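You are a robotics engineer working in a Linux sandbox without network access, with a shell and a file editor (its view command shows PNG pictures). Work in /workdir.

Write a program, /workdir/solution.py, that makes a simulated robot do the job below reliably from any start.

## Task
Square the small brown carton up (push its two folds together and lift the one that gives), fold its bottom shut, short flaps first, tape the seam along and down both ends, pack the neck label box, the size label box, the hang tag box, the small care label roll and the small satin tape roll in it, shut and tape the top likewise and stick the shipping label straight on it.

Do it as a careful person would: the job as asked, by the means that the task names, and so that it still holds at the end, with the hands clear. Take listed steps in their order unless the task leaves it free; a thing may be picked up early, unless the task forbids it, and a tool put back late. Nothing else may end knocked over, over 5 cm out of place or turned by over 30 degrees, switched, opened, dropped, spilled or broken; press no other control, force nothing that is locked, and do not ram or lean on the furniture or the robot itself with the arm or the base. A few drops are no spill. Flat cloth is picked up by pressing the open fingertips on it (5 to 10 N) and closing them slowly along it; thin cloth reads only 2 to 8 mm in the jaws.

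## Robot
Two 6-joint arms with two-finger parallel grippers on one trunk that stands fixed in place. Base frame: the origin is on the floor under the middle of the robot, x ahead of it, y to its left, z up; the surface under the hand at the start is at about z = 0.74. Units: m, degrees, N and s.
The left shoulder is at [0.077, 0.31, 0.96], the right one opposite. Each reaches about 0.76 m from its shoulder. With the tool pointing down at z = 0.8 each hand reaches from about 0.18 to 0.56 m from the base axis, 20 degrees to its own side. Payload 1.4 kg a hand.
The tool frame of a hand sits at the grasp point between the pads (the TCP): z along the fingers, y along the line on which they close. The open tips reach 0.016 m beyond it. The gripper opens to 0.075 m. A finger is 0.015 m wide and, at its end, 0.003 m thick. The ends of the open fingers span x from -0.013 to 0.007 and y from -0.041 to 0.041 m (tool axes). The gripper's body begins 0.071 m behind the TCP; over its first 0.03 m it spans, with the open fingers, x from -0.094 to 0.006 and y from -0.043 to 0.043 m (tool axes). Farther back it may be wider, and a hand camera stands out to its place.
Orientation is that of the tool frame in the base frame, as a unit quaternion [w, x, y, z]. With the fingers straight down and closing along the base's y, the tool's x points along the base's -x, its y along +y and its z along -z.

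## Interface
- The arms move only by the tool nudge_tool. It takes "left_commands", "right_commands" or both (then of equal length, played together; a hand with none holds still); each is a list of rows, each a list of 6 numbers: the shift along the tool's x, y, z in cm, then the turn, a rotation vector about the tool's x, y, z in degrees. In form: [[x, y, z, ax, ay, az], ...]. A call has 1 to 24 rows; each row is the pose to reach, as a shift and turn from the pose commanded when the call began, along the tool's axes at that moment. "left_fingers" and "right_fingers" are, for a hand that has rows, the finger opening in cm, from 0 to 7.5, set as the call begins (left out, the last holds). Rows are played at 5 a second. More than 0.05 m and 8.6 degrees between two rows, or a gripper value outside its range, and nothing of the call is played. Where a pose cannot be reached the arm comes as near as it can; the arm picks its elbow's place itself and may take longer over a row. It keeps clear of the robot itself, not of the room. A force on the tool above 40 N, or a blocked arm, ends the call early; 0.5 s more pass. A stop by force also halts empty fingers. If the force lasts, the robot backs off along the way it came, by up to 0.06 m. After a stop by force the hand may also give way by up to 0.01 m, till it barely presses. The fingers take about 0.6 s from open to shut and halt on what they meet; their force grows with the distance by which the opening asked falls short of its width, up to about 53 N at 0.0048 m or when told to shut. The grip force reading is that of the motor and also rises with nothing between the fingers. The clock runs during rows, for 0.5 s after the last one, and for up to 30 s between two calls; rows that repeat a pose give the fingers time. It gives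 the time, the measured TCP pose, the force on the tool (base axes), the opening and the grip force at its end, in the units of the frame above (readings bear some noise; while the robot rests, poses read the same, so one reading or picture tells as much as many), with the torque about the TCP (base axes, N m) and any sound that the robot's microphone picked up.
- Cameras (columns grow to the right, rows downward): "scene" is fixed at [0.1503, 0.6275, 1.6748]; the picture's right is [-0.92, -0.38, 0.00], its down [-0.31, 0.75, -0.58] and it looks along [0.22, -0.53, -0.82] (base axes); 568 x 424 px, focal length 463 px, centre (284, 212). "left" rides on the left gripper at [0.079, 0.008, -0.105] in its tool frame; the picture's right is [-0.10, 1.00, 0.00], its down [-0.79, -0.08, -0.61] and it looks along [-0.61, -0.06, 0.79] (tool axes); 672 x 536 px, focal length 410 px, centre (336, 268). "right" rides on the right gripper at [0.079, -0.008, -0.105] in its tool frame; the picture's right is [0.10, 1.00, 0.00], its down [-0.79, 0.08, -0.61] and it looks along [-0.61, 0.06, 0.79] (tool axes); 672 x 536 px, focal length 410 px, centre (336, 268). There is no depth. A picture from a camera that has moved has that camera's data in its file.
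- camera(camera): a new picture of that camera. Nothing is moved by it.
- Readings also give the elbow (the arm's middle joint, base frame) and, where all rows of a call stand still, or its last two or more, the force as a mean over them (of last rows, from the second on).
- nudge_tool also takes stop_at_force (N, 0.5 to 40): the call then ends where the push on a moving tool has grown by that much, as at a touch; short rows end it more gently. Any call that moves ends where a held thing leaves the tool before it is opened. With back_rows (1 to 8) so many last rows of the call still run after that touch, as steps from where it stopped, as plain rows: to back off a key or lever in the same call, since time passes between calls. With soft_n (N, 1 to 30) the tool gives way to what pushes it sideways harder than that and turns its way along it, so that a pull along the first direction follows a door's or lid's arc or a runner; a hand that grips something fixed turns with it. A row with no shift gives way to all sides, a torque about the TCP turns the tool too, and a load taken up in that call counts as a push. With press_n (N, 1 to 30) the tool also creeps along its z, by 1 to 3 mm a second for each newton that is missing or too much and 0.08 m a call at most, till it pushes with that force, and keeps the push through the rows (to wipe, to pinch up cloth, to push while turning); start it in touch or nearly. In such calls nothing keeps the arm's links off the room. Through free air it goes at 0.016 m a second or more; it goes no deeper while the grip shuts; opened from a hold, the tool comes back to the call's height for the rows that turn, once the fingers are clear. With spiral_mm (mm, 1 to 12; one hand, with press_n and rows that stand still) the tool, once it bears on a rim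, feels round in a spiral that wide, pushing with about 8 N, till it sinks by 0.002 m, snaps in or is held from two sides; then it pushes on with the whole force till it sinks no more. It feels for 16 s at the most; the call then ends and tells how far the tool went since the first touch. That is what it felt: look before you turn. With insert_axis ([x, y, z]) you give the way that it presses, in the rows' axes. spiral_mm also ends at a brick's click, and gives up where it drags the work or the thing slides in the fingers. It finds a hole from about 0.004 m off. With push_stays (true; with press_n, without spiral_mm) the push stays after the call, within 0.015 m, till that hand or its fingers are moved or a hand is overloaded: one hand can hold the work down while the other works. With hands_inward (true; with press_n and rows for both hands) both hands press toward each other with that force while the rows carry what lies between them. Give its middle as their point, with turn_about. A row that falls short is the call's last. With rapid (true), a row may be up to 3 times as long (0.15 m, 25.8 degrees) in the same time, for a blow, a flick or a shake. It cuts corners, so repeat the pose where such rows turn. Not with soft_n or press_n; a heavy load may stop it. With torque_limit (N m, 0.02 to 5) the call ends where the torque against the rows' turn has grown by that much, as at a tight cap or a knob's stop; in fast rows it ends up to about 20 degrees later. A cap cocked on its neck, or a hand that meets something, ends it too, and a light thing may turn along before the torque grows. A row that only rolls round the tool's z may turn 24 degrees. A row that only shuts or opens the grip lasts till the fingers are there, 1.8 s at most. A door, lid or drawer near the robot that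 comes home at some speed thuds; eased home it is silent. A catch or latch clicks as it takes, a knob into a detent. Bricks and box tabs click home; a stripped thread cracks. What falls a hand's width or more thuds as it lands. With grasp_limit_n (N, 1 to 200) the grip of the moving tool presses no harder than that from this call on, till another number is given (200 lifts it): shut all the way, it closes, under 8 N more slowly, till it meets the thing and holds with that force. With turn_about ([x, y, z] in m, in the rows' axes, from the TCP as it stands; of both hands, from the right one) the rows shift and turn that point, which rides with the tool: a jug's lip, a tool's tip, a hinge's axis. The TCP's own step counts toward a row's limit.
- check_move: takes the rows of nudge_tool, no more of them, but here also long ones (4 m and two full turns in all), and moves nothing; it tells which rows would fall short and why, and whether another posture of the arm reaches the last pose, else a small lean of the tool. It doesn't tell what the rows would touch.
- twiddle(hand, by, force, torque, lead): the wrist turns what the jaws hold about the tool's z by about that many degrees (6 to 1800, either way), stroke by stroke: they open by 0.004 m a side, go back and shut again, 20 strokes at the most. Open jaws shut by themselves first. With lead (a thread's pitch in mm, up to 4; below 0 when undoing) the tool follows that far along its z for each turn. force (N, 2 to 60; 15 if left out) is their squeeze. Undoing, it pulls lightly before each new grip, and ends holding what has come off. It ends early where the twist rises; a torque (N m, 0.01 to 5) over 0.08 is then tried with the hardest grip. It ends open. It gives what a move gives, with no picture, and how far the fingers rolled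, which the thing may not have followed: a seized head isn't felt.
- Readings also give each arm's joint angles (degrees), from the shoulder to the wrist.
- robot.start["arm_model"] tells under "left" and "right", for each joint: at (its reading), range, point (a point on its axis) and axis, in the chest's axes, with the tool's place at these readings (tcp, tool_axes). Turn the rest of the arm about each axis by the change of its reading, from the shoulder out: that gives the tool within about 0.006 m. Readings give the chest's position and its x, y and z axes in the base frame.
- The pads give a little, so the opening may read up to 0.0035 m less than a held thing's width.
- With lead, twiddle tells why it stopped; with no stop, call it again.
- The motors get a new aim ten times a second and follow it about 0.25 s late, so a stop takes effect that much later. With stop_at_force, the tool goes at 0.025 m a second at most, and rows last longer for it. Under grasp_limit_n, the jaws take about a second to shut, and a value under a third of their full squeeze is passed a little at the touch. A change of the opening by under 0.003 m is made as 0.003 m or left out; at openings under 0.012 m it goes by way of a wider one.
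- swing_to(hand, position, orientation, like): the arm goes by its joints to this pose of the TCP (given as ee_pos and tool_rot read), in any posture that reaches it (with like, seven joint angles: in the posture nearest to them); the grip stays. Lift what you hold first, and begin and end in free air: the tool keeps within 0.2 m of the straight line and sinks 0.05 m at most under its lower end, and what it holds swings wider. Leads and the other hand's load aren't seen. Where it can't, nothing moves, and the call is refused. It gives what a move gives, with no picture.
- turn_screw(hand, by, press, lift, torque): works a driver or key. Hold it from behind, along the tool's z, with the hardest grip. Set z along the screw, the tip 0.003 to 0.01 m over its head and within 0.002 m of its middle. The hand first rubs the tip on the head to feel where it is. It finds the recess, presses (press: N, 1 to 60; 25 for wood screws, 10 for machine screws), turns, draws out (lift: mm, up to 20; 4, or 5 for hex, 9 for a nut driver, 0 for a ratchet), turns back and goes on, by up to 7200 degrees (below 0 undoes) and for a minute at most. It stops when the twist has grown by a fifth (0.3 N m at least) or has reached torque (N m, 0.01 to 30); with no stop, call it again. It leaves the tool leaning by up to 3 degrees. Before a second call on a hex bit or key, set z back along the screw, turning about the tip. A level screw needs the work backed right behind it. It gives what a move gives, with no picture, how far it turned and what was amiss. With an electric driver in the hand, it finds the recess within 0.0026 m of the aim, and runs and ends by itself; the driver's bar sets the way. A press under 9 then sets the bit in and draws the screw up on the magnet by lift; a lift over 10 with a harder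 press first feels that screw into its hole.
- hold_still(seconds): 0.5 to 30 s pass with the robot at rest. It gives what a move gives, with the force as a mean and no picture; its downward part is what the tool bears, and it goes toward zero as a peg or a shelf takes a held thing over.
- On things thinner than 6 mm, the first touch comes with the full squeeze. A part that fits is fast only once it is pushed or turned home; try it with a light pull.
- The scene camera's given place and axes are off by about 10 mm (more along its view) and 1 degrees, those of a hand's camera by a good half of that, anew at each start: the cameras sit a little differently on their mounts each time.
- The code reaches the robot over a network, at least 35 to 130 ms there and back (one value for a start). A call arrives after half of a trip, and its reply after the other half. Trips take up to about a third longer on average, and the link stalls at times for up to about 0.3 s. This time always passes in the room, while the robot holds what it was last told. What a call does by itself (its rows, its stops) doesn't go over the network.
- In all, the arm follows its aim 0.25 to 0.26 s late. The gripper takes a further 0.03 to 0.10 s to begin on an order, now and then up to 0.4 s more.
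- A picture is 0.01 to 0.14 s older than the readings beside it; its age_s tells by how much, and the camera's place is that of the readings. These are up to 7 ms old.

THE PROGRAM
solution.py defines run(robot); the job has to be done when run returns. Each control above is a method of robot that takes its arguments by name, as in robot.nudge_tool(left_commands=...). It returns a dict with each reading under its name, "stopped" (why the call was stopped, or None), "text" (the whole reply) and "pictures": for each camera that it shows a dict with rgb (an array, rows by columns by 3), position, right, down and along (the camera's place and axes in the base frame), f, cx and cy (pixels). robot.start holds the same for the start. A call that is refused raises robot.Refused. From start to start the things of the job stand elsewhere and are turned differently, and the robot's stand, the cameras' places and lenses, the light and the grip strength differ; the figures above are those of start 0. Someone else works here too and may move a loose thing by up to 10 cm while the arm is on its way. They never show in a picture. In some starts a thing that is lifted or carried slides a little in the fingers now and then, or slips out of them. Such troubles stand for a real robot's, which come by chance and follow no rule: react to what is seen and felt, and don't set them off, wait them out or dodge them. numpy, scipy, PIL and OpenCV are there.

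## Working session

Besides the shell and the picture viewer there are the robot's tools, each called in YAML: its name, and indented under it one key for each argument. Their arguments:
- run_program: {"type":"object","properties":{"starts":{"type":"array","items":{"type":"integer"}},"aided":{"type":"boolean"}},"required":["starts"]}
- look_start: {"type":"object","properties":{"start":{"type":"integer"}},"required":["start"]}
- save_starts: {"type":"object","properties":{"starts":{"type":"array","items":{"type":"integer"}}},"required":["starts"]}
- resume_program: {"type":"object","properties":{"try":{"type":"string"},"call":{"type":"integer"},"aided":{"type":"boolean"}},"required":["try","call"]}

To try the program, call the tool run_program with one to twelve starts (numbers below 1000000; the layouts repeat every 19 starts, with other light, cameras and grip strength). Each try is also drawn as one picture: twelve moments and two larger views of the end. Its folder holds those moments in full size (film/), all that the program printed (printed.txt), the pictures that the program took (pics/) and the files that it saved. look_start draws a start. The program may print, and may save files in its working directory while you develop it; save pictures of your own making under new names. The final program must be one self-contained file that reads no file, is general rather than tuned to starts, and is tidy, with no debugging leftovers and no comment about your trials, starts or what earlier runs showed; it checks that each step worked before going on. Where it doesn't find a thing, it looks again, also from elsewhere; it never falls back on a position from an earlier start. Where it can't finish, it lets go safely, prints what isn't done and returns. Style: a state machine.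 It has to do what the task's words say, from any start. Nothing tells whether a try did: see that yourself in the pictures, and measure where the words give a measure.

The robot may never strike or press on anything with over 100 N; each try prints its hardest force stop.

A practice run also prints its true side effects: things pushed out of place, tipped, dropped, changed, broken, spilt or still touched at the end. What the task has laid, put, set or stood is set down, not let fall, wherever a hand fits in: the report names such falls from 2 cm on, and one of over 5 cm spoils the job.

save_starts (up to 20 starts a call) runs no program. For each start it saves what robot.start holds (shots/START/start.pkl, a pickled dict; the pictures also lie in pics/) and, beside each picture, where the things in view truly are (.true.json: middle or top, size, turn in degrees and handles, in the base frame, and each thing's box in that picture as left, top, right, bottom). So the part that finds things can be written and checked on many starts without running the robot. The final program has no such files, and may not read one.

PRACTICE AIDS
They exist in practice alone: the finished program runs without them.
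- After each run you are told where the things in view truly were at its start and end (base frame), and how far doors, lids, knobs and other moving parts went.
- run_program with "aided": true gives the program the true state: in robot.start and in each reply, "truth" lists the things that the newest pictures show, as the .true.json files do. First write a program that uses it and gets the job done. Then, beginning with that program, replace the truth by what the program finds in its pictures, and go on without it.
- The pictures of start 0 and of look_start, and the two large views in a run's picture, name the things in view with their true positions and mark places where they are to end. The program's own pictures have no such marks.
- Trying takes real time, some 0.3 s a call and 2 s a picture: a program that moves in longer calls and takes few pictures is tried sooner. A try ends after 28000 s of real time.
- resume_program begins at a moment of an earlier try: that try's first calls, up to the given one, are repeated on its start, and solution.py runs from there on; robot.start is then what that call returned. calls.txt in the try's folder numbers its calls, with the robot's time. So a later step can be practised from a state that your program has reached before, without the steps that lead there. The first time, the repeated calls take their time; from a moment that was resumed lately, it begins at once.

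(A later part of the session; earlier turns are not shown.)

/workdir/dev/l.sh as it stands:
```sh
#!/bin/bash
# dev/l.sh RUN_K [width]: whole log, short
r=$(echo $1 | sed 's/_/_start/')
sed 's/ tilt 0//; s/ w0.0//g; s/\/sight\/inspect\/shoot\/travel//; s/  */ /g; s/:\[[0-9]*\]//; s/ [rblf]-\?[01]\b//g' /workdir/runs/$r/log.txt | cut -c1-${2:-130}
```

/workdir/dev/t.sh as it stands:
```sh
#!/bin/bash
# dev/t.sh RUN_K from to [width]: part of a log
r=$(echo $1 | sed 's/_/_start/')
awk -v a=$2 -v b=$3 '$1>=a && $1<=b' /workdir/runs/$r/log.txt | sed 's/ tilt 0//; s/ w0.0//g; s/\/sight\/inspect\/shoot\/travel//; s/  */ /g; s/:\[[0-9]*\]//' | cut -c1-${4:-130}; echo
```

```bash
cd /workdir && dev/l.sh 094_45 | head -80; python dev/flaps.py 094 | head -60
```

```text
 0 0 STATE 0 survey
 3 7 survey/survey/shoot/travel L lag(0,2,-2) R lag(2,2,-2) | 
 13 14 survey/survey/shoot/travel L lag(1,2,-4) R lag(-0,-1,-1) | 
 18 18 survey/survey/shoot/travel L lag(-1,2,-0) R lag(-1,-0,-4) | 
 21 24 survey/survey/walk_round/travel R lag(0,-1,-1) | 
 22 26 survey/survey/walk_round/travel L lag(3,2,-2) | 
 24 29 survey/survey/walk_round/travel L lag(-3,-1,0) | 
 26 33 survey/survey/walk_round/travel L lag(-1,1,-4) | 
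 28 35 survey/survey/walk_round/travel L lag(-0,1,-1) | 
 30 39 survey/survey/walk_round/travel L lag(0,0,-2) | 
 32 41 survey/survey/walk_round/travel L lag(-1,-1,-2) | 
 34 43 survey/survey/walk_round/travel L lag(-2,1,-4) | 
 36 45 survey/survey/walk_round/travel L lag(2,2,-4) | 
 38 49 survey/survey/walk_round/travel L lag(-1,-0,-0) | 
 39 53 survey/survey/walk_round/travel R lag(0,1,-1) | 
 41 56 survey/survey/walk_round/travel R lag(1,1,-2) | 
 43 58 survey/survey/walk_round/travel R lag(-1,1,-3) | 
 47 64 survey/survey/walk_round/travel R lag(3,2,1) | 
 49 67 survey/survey/walk_round/travel R lag(-1,-2,-3) | 
 51 70 survey/survey/walk_round/travel R lag(0,0,-0) | 
 53 73 survey/survey/walk_round/travel R lag(-0,-2,-3) | 
 55 77 survey/survey/walk_round/travel R lag(-0,1,-3) | 
 56 77 calibrated carton (327,1) 3.6 lying w2 n0 ([0.335, -0.003, 0.742], -87.0) [-0.3 0.4 0.6 4.1 1.6 -3.5] [ 0.5 -0.6 -1.5 1. 0.
 56 77 find q0.87 board (688,34) -9.1 | [ov0]
 56 77 find q0.90 tape gun (432,-444) 11.4 | err (0,-0) z769 0 [ov1]
 56 77 find q0.92 shipping label (665,-312) 3.0 | err (-1,2) z815 -0 [ov2]
 56 77 find q0.90 neck label box (312,186) -18.9 | err (-0,-1) z757 1 [ov3]
 56 77 find q0.87 size label box (352,441) 13.0 | err (-0,-6) z755 1 [ov4]
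 56 77 find q0.85 hang tag box (577,12) -90.4 | err (-1,-3) z758 1 [ov5]
 56 77 find q0.76 satin tape roll (645,318) 0.0 | err (-3,-8) z756 -12 [ov6]
 56 77 find q0.90 care label roll (405,273) 0.0 | err (0,-3) z756 87 [ov7]
 56 77 LAYOUT (420,10) -3.0 lyi (410,-20) 43.0 in (390,10) 0.0 inve (430,-20) 43.0 up tape gun (425,-475) 50.4
 56 77 STATE 1 clear_space
 58 89 clear_space/relocate/pick/approach/travel L lag(-1,0,-2) R lag(0,0,-1) | err (0,0,0) 0 W2
 59 89 fit q0.91 neck label box (310,186) -18.9 | err (2,-1) z757 1 [ov8]
 60 90 clear_space/relocate/pick/grip L lag(-5,2,-0) F[0, 1, 3] w72.0 | err (0,0,0) 0 W2
 61 93 clear_space/relocate/pick/grip L lag(-3,2,-1) F[0, 2, 5] w49.1 | err (0,0,0) 0 W2
 62 95 clear_space/relocate/pick/take_up L lag(2,2,-3) F[-1, -1, -4] w49.1 | err (0,0,0) 0 W2
 63 97 clear_space/relocate/put/travel L lag(-5,0,-3) | err (0,0,0) 0 W2
 64 98 clear_space/relocate/put L lag(-8,-0,-2) F[1, 1, 3] w49.1 | err (0,0,0) 0 W2
 65 99 clear_space/relocate/put/release L lag(-4,-2,-2) F[0, 0, 4] w49.1 | err (0,0,0) 0 W2
 66 101 clear_space/relocate/put/release L lag(-4,-1,-3) F[-2, 1, 3] w73.2 | err (0,0,0) 0 W2
 67 102 clear_space/relocate/put/lift L lag(2,-2,-3) F[-1, -2, -4] w73.2 | err (0,0,0) 0 W2
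 68 102 fit q0.93 neck label box (297,238) -74.0 | err (2,-3) z757 1 [ov9]
 68 102 STATE 2 clear_space
 69 106 clear_space/relocate/pick/approach/travel L lag(-3,-0,-2) R lag(2,0,1) | err (0,0,0) 0 W2
 70 106 fit q0.91 hang tag box (581,6) -90.3 | err (-5,3) z758 1 [ov10]
 71 108 clear_space/relocate/pick/grip L lag(-4,-0,-4) F[1, 1, 3] w73.2 | err (0,0,0) 0 W2
 72 111 clear_space/relocate/pick/grip L lag(-5,-1,-12) F[9, -2, 3] w51.7 | err (0,0,0) 0 W2
 73 112 clear_space/relocate/pick/take_up L lag(-4,1,-10) F[-2, 0, -5] w51.7 | err (0,0,0) 0 W2
 74 118 clear_space/relocate/put/travel L lag(-6,1,-14) | err (0,0,0) 0 W2
 75 119 clear_space/relocate/put L lag(-7,1,-7) F[1, 0, 3] w51.7 | err (0,0,0) 0 W2
 76 120 clear_space/relocate/put/release L lag(-6,0,-7) F[-1, 2, 2] w51.7 | err (0,0,0) 0 W2
 77 122 clear_space/relocate/put/release L lag(-3,1,-5) F[0, 1, 3] w74.7 | err (0,0,0) 0 W2
 78 123 clear_space/relocate/put/lift L lag(1,1,-3) F[-1, 0, -3] w74.7 | err (0,0,0) 0 W2
 79 123 fit q0.85 hang tag box (597,204) 48.9 | err (-3,-4) z758 1 [ov11]
 79 123 STATE 3 clear_space
 80 127 clear_space/relocate/pick/approach/travel L lag(-4,-1,-2) R lag(3,-0,3) | err (0,0,0) 0 W2
 81 127 fit q0.89 care label roll (402,274) -4.5 | err (3,-5) z756 -89 [ov12]
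 82 128 clear_space/relocate/pick/grip L lag(-5,-2,-2) F[1, -1, 3] w74.7 | err (0,0,0) 0 W2
 83 131 clear_space/relocate/pick/grip L lag(-2,-2,-3) F[0, -1, 6] w54.9 | err (0,0,0) 0 W2
 84 133 clear_space/relocate/pick/take_up L lag(1,1,-4) F[0, -1, -5] w54.9 | err (0,0,0) 0 W2
 85 134 clear_space/relocate/put/travel L lag(-4,1,-5) | err (0,0,0) 0 W2
 86 135 clear_space/relocate/put L lag(-5,0,-0) F[1, 0, 4] w54.9 | err (0,0,0) 0 W2
 87 136 clear_space/relocate/put/release L lag(-5,0,-0) F[0, 1, 6] w54.9 | err (0,0,0) 0 W2
 88 137 clear_space/relocate/put/release L lag(-1,0,-1) F[1, 0, 4] w74.7 | err (0,0,0) 0 W2
 89 139 clear_space/relocate/put/lift L lag(-0,1,-2) F[-1, 0, -4] w74.7 | err (0,0,0) 0 W2
 90 139 fit q0.89 care label roll (395,322) 3.4 | err (4,-4) z756 -89 [ov13]
 90 139 STATE 4 clear_space
 90 139 STATE 5 drag_blank
 91 144 drag_blank/look L lag(3,-1,3) R lag(1,0,-2) | err (0,0,0) 0 W2
 93 144 fit q0.96 carton (326,1) 3.8 lying w2 n0 | err (1,-1,0) -0 W2 [ov14]
 94 149 drag_blank/travel L lag(-1,0,0) R lag(-2,-2,-2) | err (1,-1,0) -0 W2
 95 150 drag_blank L lag(-5,6,1) F[1, 1, 6] R lag(-8,-3,-0) F[0, 0, 9] | err (1,-1,2) -0 tilt 1 W2
 96 152 drag_blank L lag(-6,5,-0) F[0, 0, 9] R lag(-8,-3,-0) F[0, 0, 12] | err (1,-1,1) -0 tilt 1 W2
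 97 154 drag_blank L lag(10,7,-2) F[-8, 5, 3] R lag(12,2,3) F[-8, -2, 5] | err (7,2,0) 3 W2
 98 155 drag_blank/lift L lag(3,4,-1) F[0, 0, -3] R lag(4,-1,0) F[0, 1, -4] | err (7,2,0) 3 W2
 98 155 STATE 6 drag_blank
 99 160 drag_blank/look L lag(-3,-1,-3) R lag(-0,-0,-4) | err (7,2,0) 3 W2
108 165 fit q0.96 carton (427,15) -0.7 lying w2 n0 | err (0,-3,0) 0 W2 [ov15]
4_start38 @157 [0,11,-0|2,0]R<-2,-1,-3> [-0,11,-0|64,0]R<-4,2,-9> [-0,11,-0|115,?]R<-5,-8,2> [2,12,1|67,0]R<-1,-1,-1> LOOK [1,-3,0|67,2]R<0,0,-0> [2,-8,0|67,66]R<0,-3,-9> [0,-8,0|104,107]R<-0,1,-7> [1,-8,0|92,105]R<-7,1,-2> [1,-8,0|92,-4,0]L<1,3,-3> [0,-8,0|92,30,0]L<-5,3,-9> [0,-8,0|92,51,0]L<-0,4,-6> [5,-13,4|89,53,0]R<-2,-1,-0> [5,-13,4|89,75,0]L<1,4,-9> [5,-13,4|90,90,0]L<4,1,-1> [5,-13,4|90,90,0]R<3,2,5> [5,-13,4|90,90,0]R<3,2,3> [6,-14,4|90,90,0]L<1,-3,5> LOOK [3,-2,0|90,0]L<1,-0,-1> [6,-2,0|90,41]L<3,1,1> [6,-2,0|90,90]L<-2,-2,-2> [6,-2,0|86,90]L<-1,-1,-4>R<1,2,-1> LOOK
4_start39 @180 [-2,8,-0|1,1]R<-1,-1,-1> [-2,8,-0|66,1]R<-3,1,-9> [-3,8,-0|115,?]R<-5,-6,-0> [-0,8,2|66,1]R<-2,-1,-5> LOOK [2,1,0|66,2]R<-1,2,-2> [3,-6,-1|66,66]R<-0,-1,-11> [1,-16,0|90,101]R<0,11,4> [1,-16,0|82,100]R<-7,10,6> [2,-15,0|82,-3,0]L<5,6,-3> [1,-18,0|82,20,0]L<3,7,-6> [-1,-21,-1|85,49,0]L<0,8,-7> [3,-28,4|86,48,0]R<-2,1,-2> [3,-28,4|89,77,0]L<1,7,-13> [4,-27,4|90,90,0]L<5,4,-1> [4,-27,4|90,90,0]R<1,2,6> [4,-27,4|90,90,0]R<1,1,3> [3,-28,4|90,90,0]L<3,-1,4> LOOK [2,5,1|90,0]L<1,2,-3> [5,5,0|90,46]L<4,3,-5> [9,4,0|90,90]L<-1,-3,-3> [8,4,0|85,90]L<-2,-3,-4>R<3,-1,2> LOOK
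4_start40 @148 [-0,8,0|2,0]R<-4,-1,-4> [-0,10,0|61,0]R<-3,-0,-7> [-0,10,0|112,0]R<-3,-7,2> [1,11,0|66,0]R<-1,-2,0> LOOK [3,0,-1|66,0]R<0,-1,-1> [4,-2,-1|66,65]R<0,-3,-9> [3,-3,-1|102,104]R<-1,1,-7> [3,-3,-1|91,103]R<-7,1,-3> [3,-3,-1|91,-4,0]L<1,3,-3> [3,-3,-1|90,32,0]L<-6,5,-11> [3,-3,-1|90,52,0]L<1,6,-8> [5,-8,3|89,54,0]R<-1,-1,-2> [5,-8,3|89,75,0]L<2,6,-11> [5,-8,3|90,90,0]L<6,3,-2> [6,-8,3|90,90,0]R<1,3,3> [6,-8,3|90,90,0]R<1,3,-0> [7,-8,3|90,90,0]L<2,-2,4> LOOK [2,2,0|90,0]L<2,1,-1> [6,2,0|90,41]L<6,1,2> [5,2,0|90,90]L<-1,0,-3> [5,2,0|86,90]L<-1,0,-4>R<1,3,0> LOOK [1,-0,-0|89,53,53]L<-3,4,-7> [-1,5,-0|89,74,53]L<-4,19,-33> [-5,1,1|90,84,55]L<3,13,-20> [-6,-3,1|90,90,53]L<7,3,-2> [-6,-3,1|90,90,53]R<1,1,2> [-6,-3,1|90,90,53]R<3,1,0> [-4,-3,1|90,90,53]L<2,-1,4> LOOK [3,3,0|90,53]L<1,2,-3> [3,3,0|90,59]L<8,4,-18> [4,3,0|90,90]L<-0,6,-3> [4,3,0|86,90]L<-0,6,-4>R<1,2,-2> LOOK
4_start41 @129 [4,-4,-0|2,1]R<-4,-2,-2> [5,2,-0|64,1]R<-1,1,-7> [4,3,-0|115,?]R<-7,-7,-1> [8,4,1|66,1]R<-2,-2,-2> LOOK [5,-5,-1|66,2]R<0,-0,-1> [6,-10,-1|66,66]R<0,-4,-9> [5,-11,-1|104,106]R<-0,1,-7> [5,-11,-1|91,103]R<-6,2,-2> [5,-11,-1|90,-4,0]L<4,4,-2> [5,-11,-1|90,32,0]L<-4,4,-11> [4,-11,-1|90,50,0]L<3,6,-6> [7,-17,3|89,52,0]R<-1,-1,-2> [7,-17,3|89,72,0]L<1,6,-8> [8,-19,3|90,90,0]L<4,4,-2> [8,-19,3|90,90,0]R<1,1,6> [8,-19,3|90,90,0]R<-0,1,3> [8,-19,3|90,90,0]L<1,-3,4> LOOK [7,-5,-0|90,0]L<0,1,-2> [10,-6,-0|90,41]L<2,3,0> [12,-5,-0|90,90]L<-2,-2,-4> [12,-5,-0|85,90]L<-4,-2,-5>R<2,1,2> LOOK
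4_start42 @148 [-0,1,-0|1,0]R<-1,-0,0> [-0,1,-0|65,0]R<-4,2,-7> [-0,3,-0|116,?]R<-6,-7,-2> [2,4,1|67,0]R<-1,-1,0> LOOK [-1,0,-0|67,2]R<-1,1,-1> [-1,-6,-0|66,67]R<-1,-3,-10> [-1,-6,-0|104,107]R<-1,2,-6> [-1,-6,-0|92,105]R<-7,3,-2> [-1,-6,-0|92,-4,0]L<1,3,-4> [-1,-6,-0|92,32,0]L<-6,4,-10> [-2,-6,-0|92,50,0]L<1,4,-5> [3,-10,4|89,52,0]R<-0,-1,-1> [3,-10,4|89,72,0]L<1,4,-7> [3,-13,4|90,90,0]L<5,2,-1> [3,-13,4|90,90,0]R<1,1,7> [3,-13,4|90,90,0]R<1,2,4> [3,-13,4|90,90,0]L<2,-2,5> LOOK [2,1,0|90,0]L<2,1,-1> [6,1,0|90,43]L<4,2,0> [9,1,0|90,90]L<-2,-3,-3> [7,1,0|85,90]L<-2,-3,-4>R<2,2,2> LOOK
4_start43 @173 [1,1,-0|1,0]R<-1,-1,-2> [1,2,-0|65,0]R<-1,1,-8> [1,2,-0|115,?]R<-5,-5,-2> [3,2,2|66,0]R<-2,-2,-2> LOOK [1,-2,-1|66,1]R<0,1,-1> [2,-9,-1|66,66]R<-0,-3,-9> [1,-9,-1|102,107]R<0,1,-6> [1,-10,-1|93,106]R<-7,2,-3> [1,-10,-1|92,-4,0]L<4,3,0> [1,-10,-1|92,26,0]L<-2,4,-2> [1,-10,-1|92,52,0]L<-2,4,-5> [5,-16,3|89,54,0]R<3,-1,2> [6,-15,3|89,80,0]L<0,4,-11> [6,-16,3|90,90,0]L<5,1,0> [6,-16,3|90,90,0]R<4,3,5> [6,-16,3|90,90,0]R<4,3,2> [6,-16,3|90,90,0]L<-0,-3,4> LOOK [7,-5,1|90,0]L<1,1,-2> [9,-4,1|90,46]L<5,2,-2> [9,-4,1|90,90]L<-2,-3,-1> [9,-4,1|86,90]L<-1,-3,-1>R<4,2,4> LOOK
4_start44 @212 [4,14,-0|2,0]R<-1,-0,-1> [3,15,-0|63,0]R<-0,3,-7> [3,15,-0|115,?]R<-1,-7,4> [4,17,1|66,0]R<-2,-2,-0> LOOK [1,-8,-0|66,2]R<0,1,-1> [3,-14,-0|66,66]R<-0,-1,-10> [1,-25,-0|93,104]R<1,9,2> [1,-25,-0|85,103]R<-6,9,6> [1,-25,-0|84,-5,0]L<0,4,-4> [-0,-25,-0|84,1,0]L<-19,35,-59> [-4,-25,-0|83,1,0]L<-6,9,-17>R<-1,8,8> [-4,-25,-0|83,1,0]L<-1,-3,3> [1,-28,-0|66,1,0]R<4,4,3>
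4_start44 @239 [1,1,-0|66,60]R<-1,2,-1> [1,2,-0|75,60]R<-6,5,-15> [4,13,-2|97,80]R<-4,-6,16> [0,13,-2|114,88]L<-2,2,-3>R<-0,-8,7> [0,13,-2|114,88]L<1,1,-1> [1,14,-2|72,60]R<-0,-6,1> [1,14,-2|67,60]R<2,-4,-1>
4_start44 @254 [1,2,-1|67,60]R<1,2,-3> [1,2,-1|74,60]R<-5,5,-14> [5,12,-3|99,82]R<-3,-6,14> [0,13,-3|117,89]L<1,1,1>R<-0,-8,6> [0,13,-3|117,89]L<4,-1,0> [2,13,-3|73,60]R<2,-5,-0> [2,13,-3|69,60]R<3,-4,-4>
4_start44 @268 [0,1,-1|69,60]R<-1,2,-3> [1,5,-1|76,60]R<-8,5,-16> [6,13,-3|98,77]R<-4,-5,15> [3,14,-3|104,80]L<1,1,1>R<1,-7,15> [3,14,-3|108,82]L<4,-1,0> [4,16,-3|71,60]R<4,-5,1> [4,16,-3|69,60]R<4,-4,-1>
4_start44 @282 [1,-0,-1|69,60]R<1,2,-2> [1,-0,-1|74,60]R<-6,4,-15> [6,12,-3|97,80]R<-3,-4,16> [3,14,-3|118,88]L<-1,3,-3>R<-0,-7,5> [3,14,-3|118,88]L<4,1,-1> [5,15,-3|74,60]R<2,-5,-1> [5,15,-3|70,60]R<4,-4,-3>
4_start44 @302 [2,1,-0|70,60]R<-1,2,-2> [2,2,-0|76,60]R<-7,4,-16> [8,12,-3|99,80]R<-3,-6,14> [3,14,-3|116,86]L<-2,2,-1>R<-1,-8,7> [3,14,-3|116,86]L<3,-0,-0> [6,14,-3|73,60]R<2,-5,-0> [6,14,-3|70,60]R<3,-4,-2>
4_start44 @316 [1,-1,-1|70,59]R<-1,1,-4> [1,4,-1|77,59]R<-6,6,-17> [6,12,-2|98,78]R<-4,-5,16> [2,15,-3|115,85]L<-2,2,-1>R<-0,-7,7> [2,15,-3|115,85]L<4,1,-0> [4,16,-3|73,60]R<2,-5,-1> [4,16,-3|70,60]R<2,-4,-0>
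4_start45 @162 [2,14,0|2,-0]R<-2,-1,-1> [0,16,0|63,-0]R<-2,4,-8> [0,16,0|117,?]R<-3,-9,4> [3,16,0|67,-0]R<-1,-4,-1> LOOK [4,-1,-1|67,2]R<1,2,-0> [5,-8,-1|67,67]R<1,-4,-10> [3,-7,-1|104,109]R<2,1,-7> [3,-7,-1|94,106]R<-6,1,-3> [4,-8,-1|94,-5,0]L<4,2,-3> [2,-8,-1|94,30,0]L<-5,3,-10> [2,-8,-1|94,52,0]L<-1,5,-7> [7,-14,4|89,53,0]R<2,-2,-3> [7,-14,4|89,75,0]L<2,5,-10> [7,-14,4|90,90,0]L<4,3,-2> [7,-14,4|90,90,0]R<1,3,7> [7,-14,4|90,90,0]R<1,1,5> [7,-14,4|90,90,0]L<3,-3,3> LOOK [0,3,1|90,0]L<1,1,-3> [10,2,-0|90,25]L<-10,4,9> [12,6,-1|90,23]L<-11,-2,16>R<5,2,12> [18,12,-5|90,10]L<-5,-0,4> [15,12,-5|57,10]R<7,1,5> [1,1,1|88,50,10]L<0,3,-9> [-1,4,1|89,72,10]L<-4,18,-32> [-2,5,1|90,89,10]L<3,13,-24> [-2,5,1|90,90,10]L<4,3,-1> [-2,5,1|90,90,10]R<6,5,7> [-2,5,1|90,90,10]R<6,4,5> [-2,5,1|90,90,10]L<4,-2,2> LOOK [-0,3,0|90,10]L<-0,1,-3> [0,2,0|90,48]L<5,3,-8> [2,2,0|90,90]L<-1,-3,-5> [2,2,0|86,90]L<0,-3,-6>R<4,6,1> LOOK
4_start46 @197 [0,6,-0|2,1]R<-4,1,-4> [0,9,-0|65,1]R<-4,4,-11> [1,9,-0|114,?]R<-5,-7,-1> [3,9,1|67,1]R<-1,-3,-1> LOOK [2,1,-0|67,1]R<-1,1,-2> [3,-4,-0|67,65]R<-1,-2,-9> [1,-4,-0|103,106]R<-1,1,-8> [2,-5,-0|90,103]R<-8,1,-3> [2,-5,-0|90,-4,0]L<-0,1,-2> [1,-4,-0|90,30,0]L<-5,2,-9> [1,-4,-0|91,52,0]L<-1,4,-6> [4,-10,3|89,53,0]R<-2,-1,-2> [5,-11,3|89,73,0]L<2,4,-7> [5,-12,3|90,90,0]L<6,2,-1> [5,-12,3|90,90,0]R<1,0,4> [5,-12,3|90,90,0]R<-0,1,1> [5,-12,3|90,90,0]L<-1,-2,5> LOOK [5,-1,-0|90,0]L<1,1,-1> [8,-1,-0|90,43]L<4,2,-0> [11,-1,-0|90,90]L<-4,-5,-2> [11,-1,-0|85,90]L<-4,-5,-3>R<3,-0,3> LOOK
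4_start47 @172 [2,5,1|2,-0]R<-4,-3,-2> [2,13,1|62,-0]R<-1,2,-7> [4,13,1|115,?]R<-3,-8,1> [5,14,1|67,-0]R<-1,-2,-2> LOOK [4,2,-0|67,0]R<0,0,-1> [5,-2,-0|67,67]R<0,-3,-9> [3,-3,-0|104,105]R<-1,1,-8> [3,-3,-0|93,104]R<-8,2,-4> [4,-3,-0|92,-5,0]L<3,4,-2> [3,-3,-0|92,31,0]L<-4,4,-9> [3,-3,-0|92,55,0]L<-1,6,-10> [6,-7,3|89,57,0]R<3,-3,0> [6,-7,3|89,76,0]L<2,6,-10> [6,-7,3|90,90,0]L<6,4,-1> [6,-7,3|90,90,0]R<6,4,4> [6,-7,3|90,90,0]R<6,5,1> [6,-7,3|90,90,0]L<2,-2,1> LOOK [4,-0,-0|90,0]L<1,1,-1> [7,-0,-0|90,48]L<8,2,-4> [7,-0,-0|90,90]L<-2,-4,-0> [7,-0,-0|86,90]L<-1,-3,-1>R<4,3,4> LOOK
4_start48 @164 [-1,9,2|2,0]R<1,-1,-3> [-2,17,1|60,0]R<1,5,-5> [-2,17,1|117,?]R<-2,-5,1> [-1,16,2|67,0]R<-1,-3,-0> LOOK [-1,1,-1|67,2]R<1,1,-0> [-1,-6,0|67,63]R<0,-1,-5> [-1,-7,0|104,107]R<-1,-1,-8> [-1,-7,0|94,106]R<-8,1,-4> [-1,-8,0|94,-5,0]L<1,2,-1> [-2,-8,0|94,33,0]L<-7,3,-9> [-1,-7,0|94,50,0]L<2,4,-4> [4,-15,5|89,53,0]R<0,-1,-5> [4,-15,5|89,76,0]L<1,4,-9> [4,-15,5|90,90,0]L<4,1,0> [4,-15,5|90,90,0]R<3,4,4> [4,-15,5|90,90,0]R<4,3,2> [4,-15,5|90,90,0]L<1,-1,5> LOOK [3,-0,1|90,1]L<-1,1,-2> [6,-0,1|90,43]L<2,3,-1> [6,-0,1|90,90]L<-2,-2,-1> [6,-0,1|86,90]L<-2,-2,-2>R<3,3,1> LOOK
4_start50 @158 [1,7,-0|2,-0]R<-1,-1,-2> [-0,10,-0|61,-0]R<-1,1,-5> [0,11,-0|114,?]R<-4,-7,1> [2,11,1|66,-0]R<-1,-1,-0> LOOK [4,3,-1|66,0]R<-1,1,0> [5,-1,-1|66,66]R<0,-1,-8> [3,-1,-1|103,105]R<-0,1,-6> [4,-1,-1|94,105]R<-8,2,-4> [4,-1,-1|94,-5,0]L<-1,1,-2> [4,-2,-1|94,30,0]L<-5,4,-9> [3,-1,-1|94,54,0]L<-2,5,-9> [8,-5,3|89,55,0]R<1,-1,-1> [7,-4,3|89,76,0]L<2,6,-11> [7,-4,2|90,90,0]L<6,4,-3> [8,-5,2|90,90,0]R<2,4,5> [8,-5,2|90,90,0]R<2,2,1> [8,-5,2|90,90,0]L<4,-1,4> LOOK [3,-0,-1|90,0]L<3,-0,-2> [6,-0,-1|90,42]L<4,-0,-0> [5,0,-1|90,90]L<-2,-1,-3> [5,0,-1|86,90]L<-2,-1,-4>R<2,3,2> LOOK [-1,1,-0|89,53,53]L<-2,2,-4> [-1,4,-0|89,72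,53]L<-6,18,-31> [-1,4,-0|90,90,53]L<3,15,-25> [-2,-1,-0|90,90,53]L<6,3,-3> [-2,-1,-0|90,90,53]R<2,1,4> [-2,-1,-0|90,90,53]R<4,1,2> [-1,-1,-0|90,90,49]L<2,-2,5> LOOK [1,1,-0|90,49]L<0,1,-3> [1,1,-0|90,58]L<8,5,-18> [2,1,-0|90,90]L<-1,6,-3> [1,1,-0|86,90]L<-1,6,-4>R<4,-1,7> LOOK [0,1,-0|88,53,53]L<-1,2,-6> [-3,4,-1|89,72,53]L<-5,16,-31> [-5,4,-1|90,89,53]L<2,15,-25> [-6,3,-1|90,90,53]L<6,3,-2> [-6,3,-1|90,90,52]R<1,1,4> [-6,3,-1|90,90,52]R<2,2,2> [-5,2,-2|90,90,47]L<1,-3,6> LOOK [-0,1,-1|90,47]L<-0,3,-3> [-0,1,-1|90,61]L<11,6,-20> [1,1,-1|90,90]L<2,5,-3> [1,2,-1|87,90]L<2,5,-4>R<2,1,1> LOOK
```

```bash
cd /workdir && (python dev/dry3.py 0 5 -q > tmp/dry_a.txt 2>&1 &) ; dev/t.sh 094_47 385 425 170 | tail -22; echo; dev/t.sh 094_50 610 645 170 | tail -16
```

```text
397 674 start_tape/grip R lag(-1,-1,-3) F[2, 0, 4] w21.8 | err (2,1,-1) -0 tilt 90 l90 f90 b90 W88 r90
399 675 start_tape/take_up R lag(-1,-1,-2) F[0, 0, -9] w21.8 | err (2,1,-1) -0 tilt 90 l90 f90 b90 W88 r90
405 681 DROP tape gun start_tape/travel row 4/24 low 0.072 at (482,-440,872) -> ('(483,-439,769)', 73.0, 0)
405 681 start_tape/travel R lag(0,0,0) | err (2,1,-1) -0 tilt 90 l90 f90 b90 W88 r90
405 681 PRINT start_tape: a move was stopped (practice drop)
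406 682 let_go L lag(-1,-2,2) F[-1, 1, 0] w14.9 R lag(-0,-1,0) F[1, -1, 1] w14.9 | err (-4,5,-1) -0 tilt 90 l90 f90 b90 W88 r90
407 684 let_go/lift L lag(2,-1,0) F[0, 0, -4] w14.9 | err (-4,5,-1) -0 tilt 90 l90 f90 b90 W88 r90
408 685 let_go/lift R lag(1,-2,0) F[0, 0, -4] w14.9 | err (-4,5,-1) -0 tilt 90 l90 f90 b90 W88 r90
408 685 STATE 34 review_flaps
409 688 review_flaps/look L lag(0,-1,2) R lag(-2,2,-2) | err (-4,5,-1) -0 tilt 90 l90 r90 f90 b90 W88
418 693 fit q0.91 carton (384,-0) 45.6 inverted w87 n90 f87 r90 l90 | err (2,-2,-1) 0 tilt 90 l90 r90 f90 b90 W88 [ov84]
418 693 fit q0.32 carton (384,-0) 45.7 inverted w87 n4 f0 r0 l0 | err (2,-2,-1) 0 tilt 90 l90 r90 f90 b90 W88 [ov85]
418 693 fit q0.60 carton (384,-1) 45.7 inverted w87 n6 f0 r60 l60 | err (2,-2,-1) 0 tilt 90 l90 r90 f90 b90 W88 [ov86]
418 693 fit q0.69 carton (384,-1) 45.6 inverted w88 n7 f64 r85 l85 | err (2,-1,-1) 0 tilt 90 l90 r90 f90 b90 W88 [ov87]
418 693 fit q0.74 carton (384,-0) 45.6 inverted w88 n70 f62 r85 l85 | err (2,-2,-1) 0 tilt 90 l90 r90 f90 b90 W88 [ov88]
418 693 fit q0.91 carton (384,-0) 45.6 inverted w87 n90 f87 r90 l90 | err (2,-2,-1) 0 tilt 90 l90 r90 f90 b90 W88 [ov89]
419 696 review_flaps/swing_gun/look R lag(1,-0,0) | err (2,-2,-1) 0 tilt 90 l90 f90 b90 W88 r90
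422 698 fit q0.86 tape gun (470,-443) 73.1 | err (1,2) z769 -0 [ov90]
423 702 review_flaps/swing_gun/approach/travel R lag(-0,-0,-2) L lag(-1,-1,-2) | err (2,-2,-1) 0 tilt 90 W88 l90
424 702 fit q0.66 tape gun (470,-444) 72.7 | err (1,3) z769 0 [ov91]
425 706 review_flaps/swing_gun/approach/look R lag(-0,1,-1) | err (2,-2,-1) 0 tilt 90 W88 l90 b90
```

```bash
cd /workdir && cat dev/t.sh dev/l.sh dev/sum.sh; cat dev/harness.py
```

```text
#!/bin/bash
# dev/t.sh RUN_K from to [width]: part of a log
r=$(echo $1 | sed 's/_/_start/')
awk -v a=$2 -v b=$3 '$1>=a && $1<=b' /workdir/runs/$r/log.txt | sed 's/ tilt 0//; s/ w0.0//g; s/\/sight\/inspect\/shoot\/travel//; s/  */ /g; s/:\[[0-9]*\]//' | cut -c1-${4:-130}; echo
#!/bin/bash
# dev/l.sh RUN_K [width]: whole log, short
r=$(echo $1 | sed 's/_/_start/')
sed 's/ tilt 0//; s/ w0.0//g; s/\/sight\/inspect\/shoot\/travel//; s/  */ /g; s/:\[[0-9]*\]//; s/ [rblf]-\?[01]\b//g' /workdir/runs/$r/log.txt | cut -c1-${2:-130}
#!/bin/bash
# dev/sum.sh RUN : one line of states per start, plus prints and odd texts
for d in /workdir/runs/$1*; do echo "== $(basename $d)"; awk '$3=="STATE"{s=s" "$5; if(length(s)>0){last=$1" "$2" "$4" "$5}} $3=="PRINT"||$3=="REFUSED"||/Traceback|Error/||($3=="TEXT"&&$4!="heard:")||/thud|crack|share False|share None/{print "  [" last "]", substr($0,1,190)} END{print "  last:",last,"|",$1,$2}' $d/log.txt; done
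"""solution.py stub: harness.run(robot, resume=('061_start11', 23), until='tape', most=4). Logs to log.txt, overlays ov/, states st/."""
import sys,os,pickle,time,shutil,traceback,builtins; sys.path.insert(0,'/workdir/build'); sys.path.insert(0,'/workdir/dev')
import program as P
from program import *
from offline import overlay,classes
np.set_printoptions(suppress=True,precision=1,linewidth=250)
def mm(v): return '('+','.join(f'{1000*x:.0f}' for x in v)+')'
def short(t):
    if t is None: return 'None'
    s=f'{t.name} {mm((t.x,t.y))} {t.yaw:.1f}'
    if isinstance(t,Carton): s+=f' {t.stance} w{t.wall:.0f} n{t.near:.0f} f{t.far:.0f} r{t.right:.0f} l{t.left:.0f}'
    return s
class Spy:
    def __init__(s,robot):
        s.robot,s.Refused,s.start=robot,robot.Refused,robot.start; s.calls=0; s.t=robot.start['time_s']; s.truth={}; s.last=robot.start; s.pics=0
        s.to_world=np.eye(4); s.f=open('log.txt','w',buffering=1)
    def log(s,*a): print(f'{s.calls:3d} {s.t:5.0f}',*a,file=s.f)
    def __getattr__(s,name):
        def call(**k):
            try: r=getattr(s.robot,name)(**k)
            except s.Refused as e: s.log('REFUSED',name,str(e)[:300]); raise
            s.calls+=1; s.pics+=name=='camera'; s.t=r.get('time_s',s.t); s.truth={t['name']:t for t in r.get('truth',[])}
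            if name!='camera': s.last=r
            for l in r.get('text','').split('\n'):
                if any(w in l for w in ('heard','leant','out of reach','stopped','short')) and not l.startswith('truth'): s.log('  TEXT',l[:240])
            return r
        return call
    def true(s,thing):
        "truth minus estimate, world frame"
        T=next((v for n,v in s.truth.items() if n.endswith(thing.name) and 'centre' in v),None)
        if T is None: return ''
        c=apply(s.to_world,vec(*T['centre'])); yaw=T['yaw']+azimuth(s.to_world[:3,0])
        if isinstance(thing,Carton):
            mine=min(thing.panels()[0][[0,2]],key=lambda p:math.dist(p,c)); out=f'err {mm(c-mine)} {wrap(yaw+90-thing.yaw,180):.0f} tilt {T["tilt"]}'
            for n,v in s.truth.items():
                if 'carton' in n and 'now' in v and (n.endswith('left wall') or ('flap' in n and ('top' in n)==(thing.stance=='upright'))): out+=f' {n.split()[3][0] if "flap" in n else "W"}{v["now"]:.0f}'
            return out
        return f'err {mm(c[:2]-thing.place[:2])} z{1000*c[2]:.0f} {wrap(yaw-thing.yaw+90*isinstance(thing,Label),thing.period):.0f} tilt {T.get("tilt")}'
def run(robot,resume=None,until=None,most=5,edit=None,count=999,drops=None,stop_on=()):
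    spy=Spy(robot); os.makedirs('ov',exist_ok=True); os.makedirs('st',exist_ok=True); shutil.copy('/workdir/build/program.py','program.txt')
    n=0
    if resume:
        n=resume[1]; d=pickle.load(open(f'/workdir/runs/{resume[0]}/st/{n:03d}.pkl','rb')); job=d['job']
        spy.calls,spy.to_world=d['calls'],d['to_world']; job.rig.robot=spy; job.state=getattr(job,d['state']); job.rig.read(robot.start)
        if n and 'table' not in job.scene: job.rig.table=job.layout.table=job.scene.note(Table(*pickle.load(open('/workdir/tmp/tables.pkl','rb'))[int(resume[0].split('start')[1])%19]))
        if edit: edit(job)
    else: job=Job(spy)
    def where(): return '/'.join(f.name for f in traceback.extract_stack()[:-2] if f.filename.endswith('program.py') and f.name not in('step','play','move'))+':'+str([f.lineno for f in traceback.extract_stack() if f.filename.endswith('program.py') and f.name==(job.state.__name__)][:1])
    play=Rig.play
    rnd=np.random.default_rng(int(os.getcwd().split('start')[-1].split('_')[0])+int(os.getcwd().split('/')[-1][:3])*1000); dropped=collections.Counter()
    def drop(rig,m):
        "practice only: lets the held thing go on the way, to try the recovery"
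        arm=m[0].arm
        if not drops or len(m)>1 or arm.held is None or arm not in job.taken: return
        w=where(); thing=job.taken[arm][0]; kind='gun' if isinstance(thing,Gun) else 'good'
        if kind not in drops or 'travel' not in w or len(m[0].rows)<4: return
        chance,count,high=drops[kind]
        if dropped[kind]>=count or rnd.random()>chance: return
        rows=m[0].rows; low=[(apply(arm.tool(q),arm.held[:,:3])[:,2]-arm.held[:,3]).min()-TABLE for q in rows]
        ks=[k for k in range(1,len(rows)-1) if low[k]<high]
        if not ks: return
        k=int(rnd.choice(ks)); dropped[kind]+=1; w0=arm.width
        play(rig,Motion(arm,rows[:k],[ZERO])); play(rig,Motion(arm,rows[k:k+2],[ZERO],min(OPEN,w0+0.02)),grasp_limit_n=200); arm.load=None
        play(rig,arm.stay(4,grip=0.0))
        for a in rig.arms: rig.synchronise(a)
        spy.camera(camera='scene'); T=next((v for n,v in spy.truth.items() if n.endswith(thing.name)),None)
        spy.log('DROP',thing.name,w[-40:],f'row {k}/{len(rows)} low {low[k]:.3f} at',mm(arm.actual[:3,3]),'->',T and (mm(T['centre']),T['yaw'],T.get('tilt')))
        raise Setback('a move was stopped (practice drop)')
    def logged(rig,*m,**o):
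        try: drop(rig,m); play(rig,*m,**o)
        finally:
            w=where(); free='travel' in w; c=job.scene.get('carton')
            if job.state.__name__ in DETAIL and not free: show(job,w[-22:],*(x.arm for x in m))
            else: spy.log(' ',w,*(f'{x.arm.name[0].upper()} lag{mm(x.arm.lag)}'+('' if free else f' F{np.round(spy.last[x.arm.name+"_wrist_force"]).astype(int).tolist()} w{1000*x.arm.width:.1f}') for x in m),'|',spy.true(c) if c else '')
    Rig.play=logged
    seen=[0]
    def shown(kind,thing,views,r):
        spy.log('   ',kind,f'q{r[1]:.2f}',short(r[0]),'|',spy.true(r[0]),f'[ov{seen[0]}]')
        vs=sorted(views,key=lambda v:-(v.cover(r[0].marks())&v.clear).sum())[:2]
        if vs: cv2.imwrite(f'ov/{seen[0]}.jpg',np.hstack([overlay(v,[r[0]]) for v in vs])[:420,:,::-1])
        if len(views)<5:
            keep=[(v.arm.name,v.q,v.width,v.other,v.lens,v.focal,cv2.imencode('.png',v.rgb)[1]) for v in views]
            pickle.dump((thing,r,keep,dict(job.scene),n),open(f'ov/{seen[0]}.pkl','wb'))
        seen[0]+=1; return r
    fit0,find0,share0=P.fit,P.find,Eyes.taped
    P.fit=lambda t,v,s,o=(): shown('fit',t,v,fit0(t,v,s,o))
    P.find=lambda t,v,s,o: shown('find',t,v,find0(t,v,s,o))
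    def share(*a):
        r=share0(*a); spy.log('    share',r,'pic',spy.pics); return r
    Eyes.taped=share
    shift0=P.gun_shift
    def shift(a,b):
        r=shift0(a,b); spy.log('    gun_shift',r,'pic',spy.pics); return r
    P.gun_shift=shift
    look0=Eyes.look
    def look(*a,**k):
        r=look0(*a,**k)
        if job.state.__name__ in DETAIL: scene_pic(job)
        return r
    Eyes.look=look
    cal=P.calibrate
    def calibrate(arms,views,carton):
        pickle.dump([(v.arm.name,v.q,v.width,v.other,v.lens,v.focal,cv2.imencode('.png',v.rgb)[1]) for v in views],open('survey.pkl','wb'))
        c=cal(arms,views,carton); T=spy.truth.get('small brown carton')
        if T: spy.to_world=pose(rot_z(c.yaw),(c.x,c.y,0))@inverse(pose(rot_z(T['yaw']+90),(*T['centre'][:2],0)))
        spy.log('calibrated',short(c),T and (T['centre'],T['yaw']),*(a.offset for a in arms)); return c
    P.calibrate=calibrate
    said=[]
    P.print=lambda *a: (spy.log('PRINT',*a),said.append(a[0]),builtins.print(f'{spy.t:.0f}',*a))
    base=sum(job.setbacks.values())
    try:
        while job.state:
            name=job.state.__name__; state,job.state,job.rig.robot=job.state,None,None
            pickle.dump(dict(job=job,state=name,calls=spy.calls,to_world=spy.to_world),open(f'st/{n:03d}.pkl','wb')); job.state,job.rig.robot=state,spy
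            spy.log(f'STATE {n} {name}')
            if name==until or sum(job.setbacks.values())-base>=most or count==0 or any(w in t for w in stop_on for t in said): break
            job.step(); n+=1; count-=1
            if name=='survey' and job.layout:
                L=job.layout; spy.log('LAYOUT',*(short(t)[7:24] for t in (L.blank,L.bottom,L.spit,L.top)),short(L.parked)); pickle.dump((job.scene,L.table),open('scene.pkl','wb'))
    except Exception: spy.log(traceback.format_exc()); print(traceback.format_exc(limit=-2))
    print('end',n,job.state and job.state.__name__,len(job.done)); return job
def show(job,tag,*arms):
    "truth of carton parts in the frame of the scene's carton"
    spy=job.rig.robot; c=job.carton; I=inverse(c.frame)@spy.to_world; out=[]
    for n,v in sorted(spy.truth.items()):
        k=n.replace('small brown carton','').split()
        if 'carton' not in n or 'inside' in n: continue
        if not k or k==['back','wall']: out.append(('F' if not k else 'B')+mm(apply(I,vec(*v['centre'])))+(f'y{wrap(v["yaw"]+azimuth(I[:3,0])+90,180):.0f}' if not k else ''))
        if 'now' in v and (k==['left','wall'] or 'flap' in k) and abs(v['now'])>1.5: out.append(f'{k[0][0]}{k[1][0]}{v["now"]:.0f}')
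    spy.log('SHOW',tag,*out,*(a.name[0].upper()+mm(rot_z(-c.yaw)@a.lag)+'ff'+nn(rot_z(-c.yaw)@a.push[:3])+'+'+nn(rot_z(-c.yaw)@residual(a)) for a in arms))
def nn(v): return '('+','.join(f'{x:.1f}' for x in v)+')'
DETAIL=set()
def residual(arm):
    "extra force at the fingertips that the joint errors show"
    T=arm.goal; p=apply(T,vec(-.008,0,.008)); J=np.column_stack([(apply(arm.tool(arm.aim+.01*e),vec(-.008,0,.008))-p)/rad(.01) for e in np.eye(6)])
    w=1/STIFFNESS; return np.linalg.lstsq(J.T*w[:,None],rad(arm.aim-arm.q),rcond=None)[0]
def scene_pic(job): job.rig.robot.camera(camera='scene')
def gunshow(job,tag):
    "true roller centre in the carton's frame (across, along, over the lid) and the gun's true axis"
    spy=job.rig.robot; scene_pic(job); g=spy.truth.get('red tape gun'); c=job.carton; I=inverse(c.frame)@spy.to_world
    exp=inverse(c.frame)@job.right.actual@inverse(TAPING_GRIP)
    if not g: spy.log('GUN',tag,'unseen',job.rig.sounds); return
    m,h=apply(I,vec(*g['centre'])),apply(I,vec(*g['handles'][0]))
    H=vec(-.0935,-.019,0); d=m-h; ang=math.atan2(-d[1],-d[2])-math.atan2(.019,.0935)
    R=np.column_stack([(0,-math.sin(ang),-math.cos(ang)),(0,-math.cos(ang),math.sin(ang)),-EX])
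    spy.log('GUN',tag,'centre',mm(m-EZ*LID),'read',mm(exp[:3,3]-EZ*LID),'lean %.1f'%deg(ang),'dx',mm(d[:1]),'roller',mm(m+R@ROLLER-EZ*LID),'read',mm(apply(exp,ROLLER)-EZ*LID),g['yaw'],g['tilt'],'res',nn(rot_z(-c.yaw)@residual(job.right)),job.rig.sounds,spy.true(c))
```

```bash
cd /workdir && for r in 094_start47 094_start50 094_start45; do echo == $r; n=$(grep -n -m1 -E "snagged|tape broke" runs/$r/log.txt | cut -d: -f1); sed -n "$((n-13)),$((n))p" runs/$r/log.txt | sed 's/ tilt [0-9]*//; s/  */ /g; s/:\[[0-9]*\]//; s/ [rblf]9[01]//g' | cut -c1-140; done
```

```text
== 094_start47
223 401 STATE 21 run_tape
224 402 run_tape/roll R lag(-1,3,-0) F[0, -2, -10] w21.8 | err (1,1,-1) -0 b86 W87
225 405 TEXT heard: rip, rip
225 405 run_tape/roll R lag(-3,5,-1) F[6, 2, 2] w21.8 | err (1,1,-1) -0 W87
226 406 run_tape/lift L lag(0,-3,2) F[0, -2, -3] w0.0 | err (1,1,-1) -0 W87
227 410 run_tape/travel L lag(-5,-0,-7) | err (-0,1,-1) -0 W87
228 412 run_tape L lag(-1,-3,6) F[0, 2, 5] w0.0 | err (-0,-0,-1) -0 W87
229 413 run_tape L lag(-2,-3,-0) F[-2, 3, 20] w0.0 | err (-0,-0,-1) -0 W87
230 418 TEXT heard: rip, rip, rip
230 418 run_tape/roll R lag(4,-4,-9) F[0, -8, -1] w21.8 | err (-1,-0,-1) -0 W87
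231 420 TEXT heard: rip
231 420 run_tape/roll R lag(2,-0,11) F[-6, 12, -2] w21.8 | err (-1,-1,-1) -0 W87
232 421 run_tape/roll R lag(2,1,30) F[-6, 4, 6] w21.8 | err (-0,-1,-1) -0 W87
232 421 PRINT run_tape: the tape gun has snagged
== 094_start50
327 625 start_tape/<genexpr>/catch_tape/roll R lag(3,-2,-2) F[4, -5, -9] w21.8 | err (0,-4,-1) -1 b87 W88
327 625 STATE 30 run_tape
328 626 TEXT heard: rip
328 626 run_tape/roll R lag(-0,3,0) F[0, -1, -9] w21.8 | err (0,-4,-1) -1 b87 W88
329 629 TEXT heard: rip, rip
329 629 run_tape/roll R lag(-5,6,-3) F[6, 3, 1] w21.8 | err (0,-4,-1) -1 b89 W88
330 631 run_tape/lift L lag(0,2,0) F[-1, 0, -4] w0.0 | err (0,-4,-1) -1 b89 W88
331 635 run_tape/travel L lag(-2,-1,-0) | err (0,-4,-1) -1 W88 b89
332 636 run_tape L lag(-3,-1,1) F[-1, 3, 7] w0.0 | err (0,-4,-1) -1 W88 b89
333 638 run_tape L lag(-5,1,-6) F[-2, 3, 19] w0.0 | err (0,-5,-1) -1 W88 b89
334 642 TEXT the left forearm leant on something, up to 12 N
334 642 TEXT heard: rip, rip
334 642 run_tape/roll R lag(39,-38,31) F[6, -19, 0] w21.8 | err (0,-5,-1) -1 W88 b89
334 642 PRINT run_tape: the tape gun has snagged
== 094_start45
248 451 run_tape L lag(-0,-2,2) F[1, 1, 4] w0.0 | err (1,0,-1) -1 W89
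249 452 run_tape L lag(-1,-1,-4) F[0, 2, 18] w0.0 | err (1,0,-1) -1 W89
250 457 TEXT heard: rip, rip, rip
250 457 run_tape/roll R lag(2,-2,-7) F[0, -9, -2] w21.8 | err (1,0,-1) -1 W89
251 460 TEXT heard: snap, rip
251 460 run_tape/roll R lag(1,2,3) F[-5, 12, -6] w21.8 | err (1,-1,-1) -1 W89
252 461 TEXT heard: rip
252 461 run_tape/roll R lag(4,-1,1) F[-5, 3, 1] w21.8 | err (13,-3,-1) 3 W89
253 462 TEXT heard: rip
253 462 run_tape/roll R lag(3,-1,1) F[-4, 4, 1] w21.8 | err (13,-3,-1) 3 W89
254 463 run_tape/roll R lag(-1,1,3) F[0, -10, -2] w21.8 | err (12,-3,-1) 3 W89
255 465 run_tape/lift L lag(-2,-2,-1) F[1, -1, -5] w0.0 | err (12,-3,-1) 3 W89
256 468 run_tape/travel L lag(0,0,-3) | err (12,-3,-1) 3 W89
256 468 PRINT run_tape: the tape broke on the way
```

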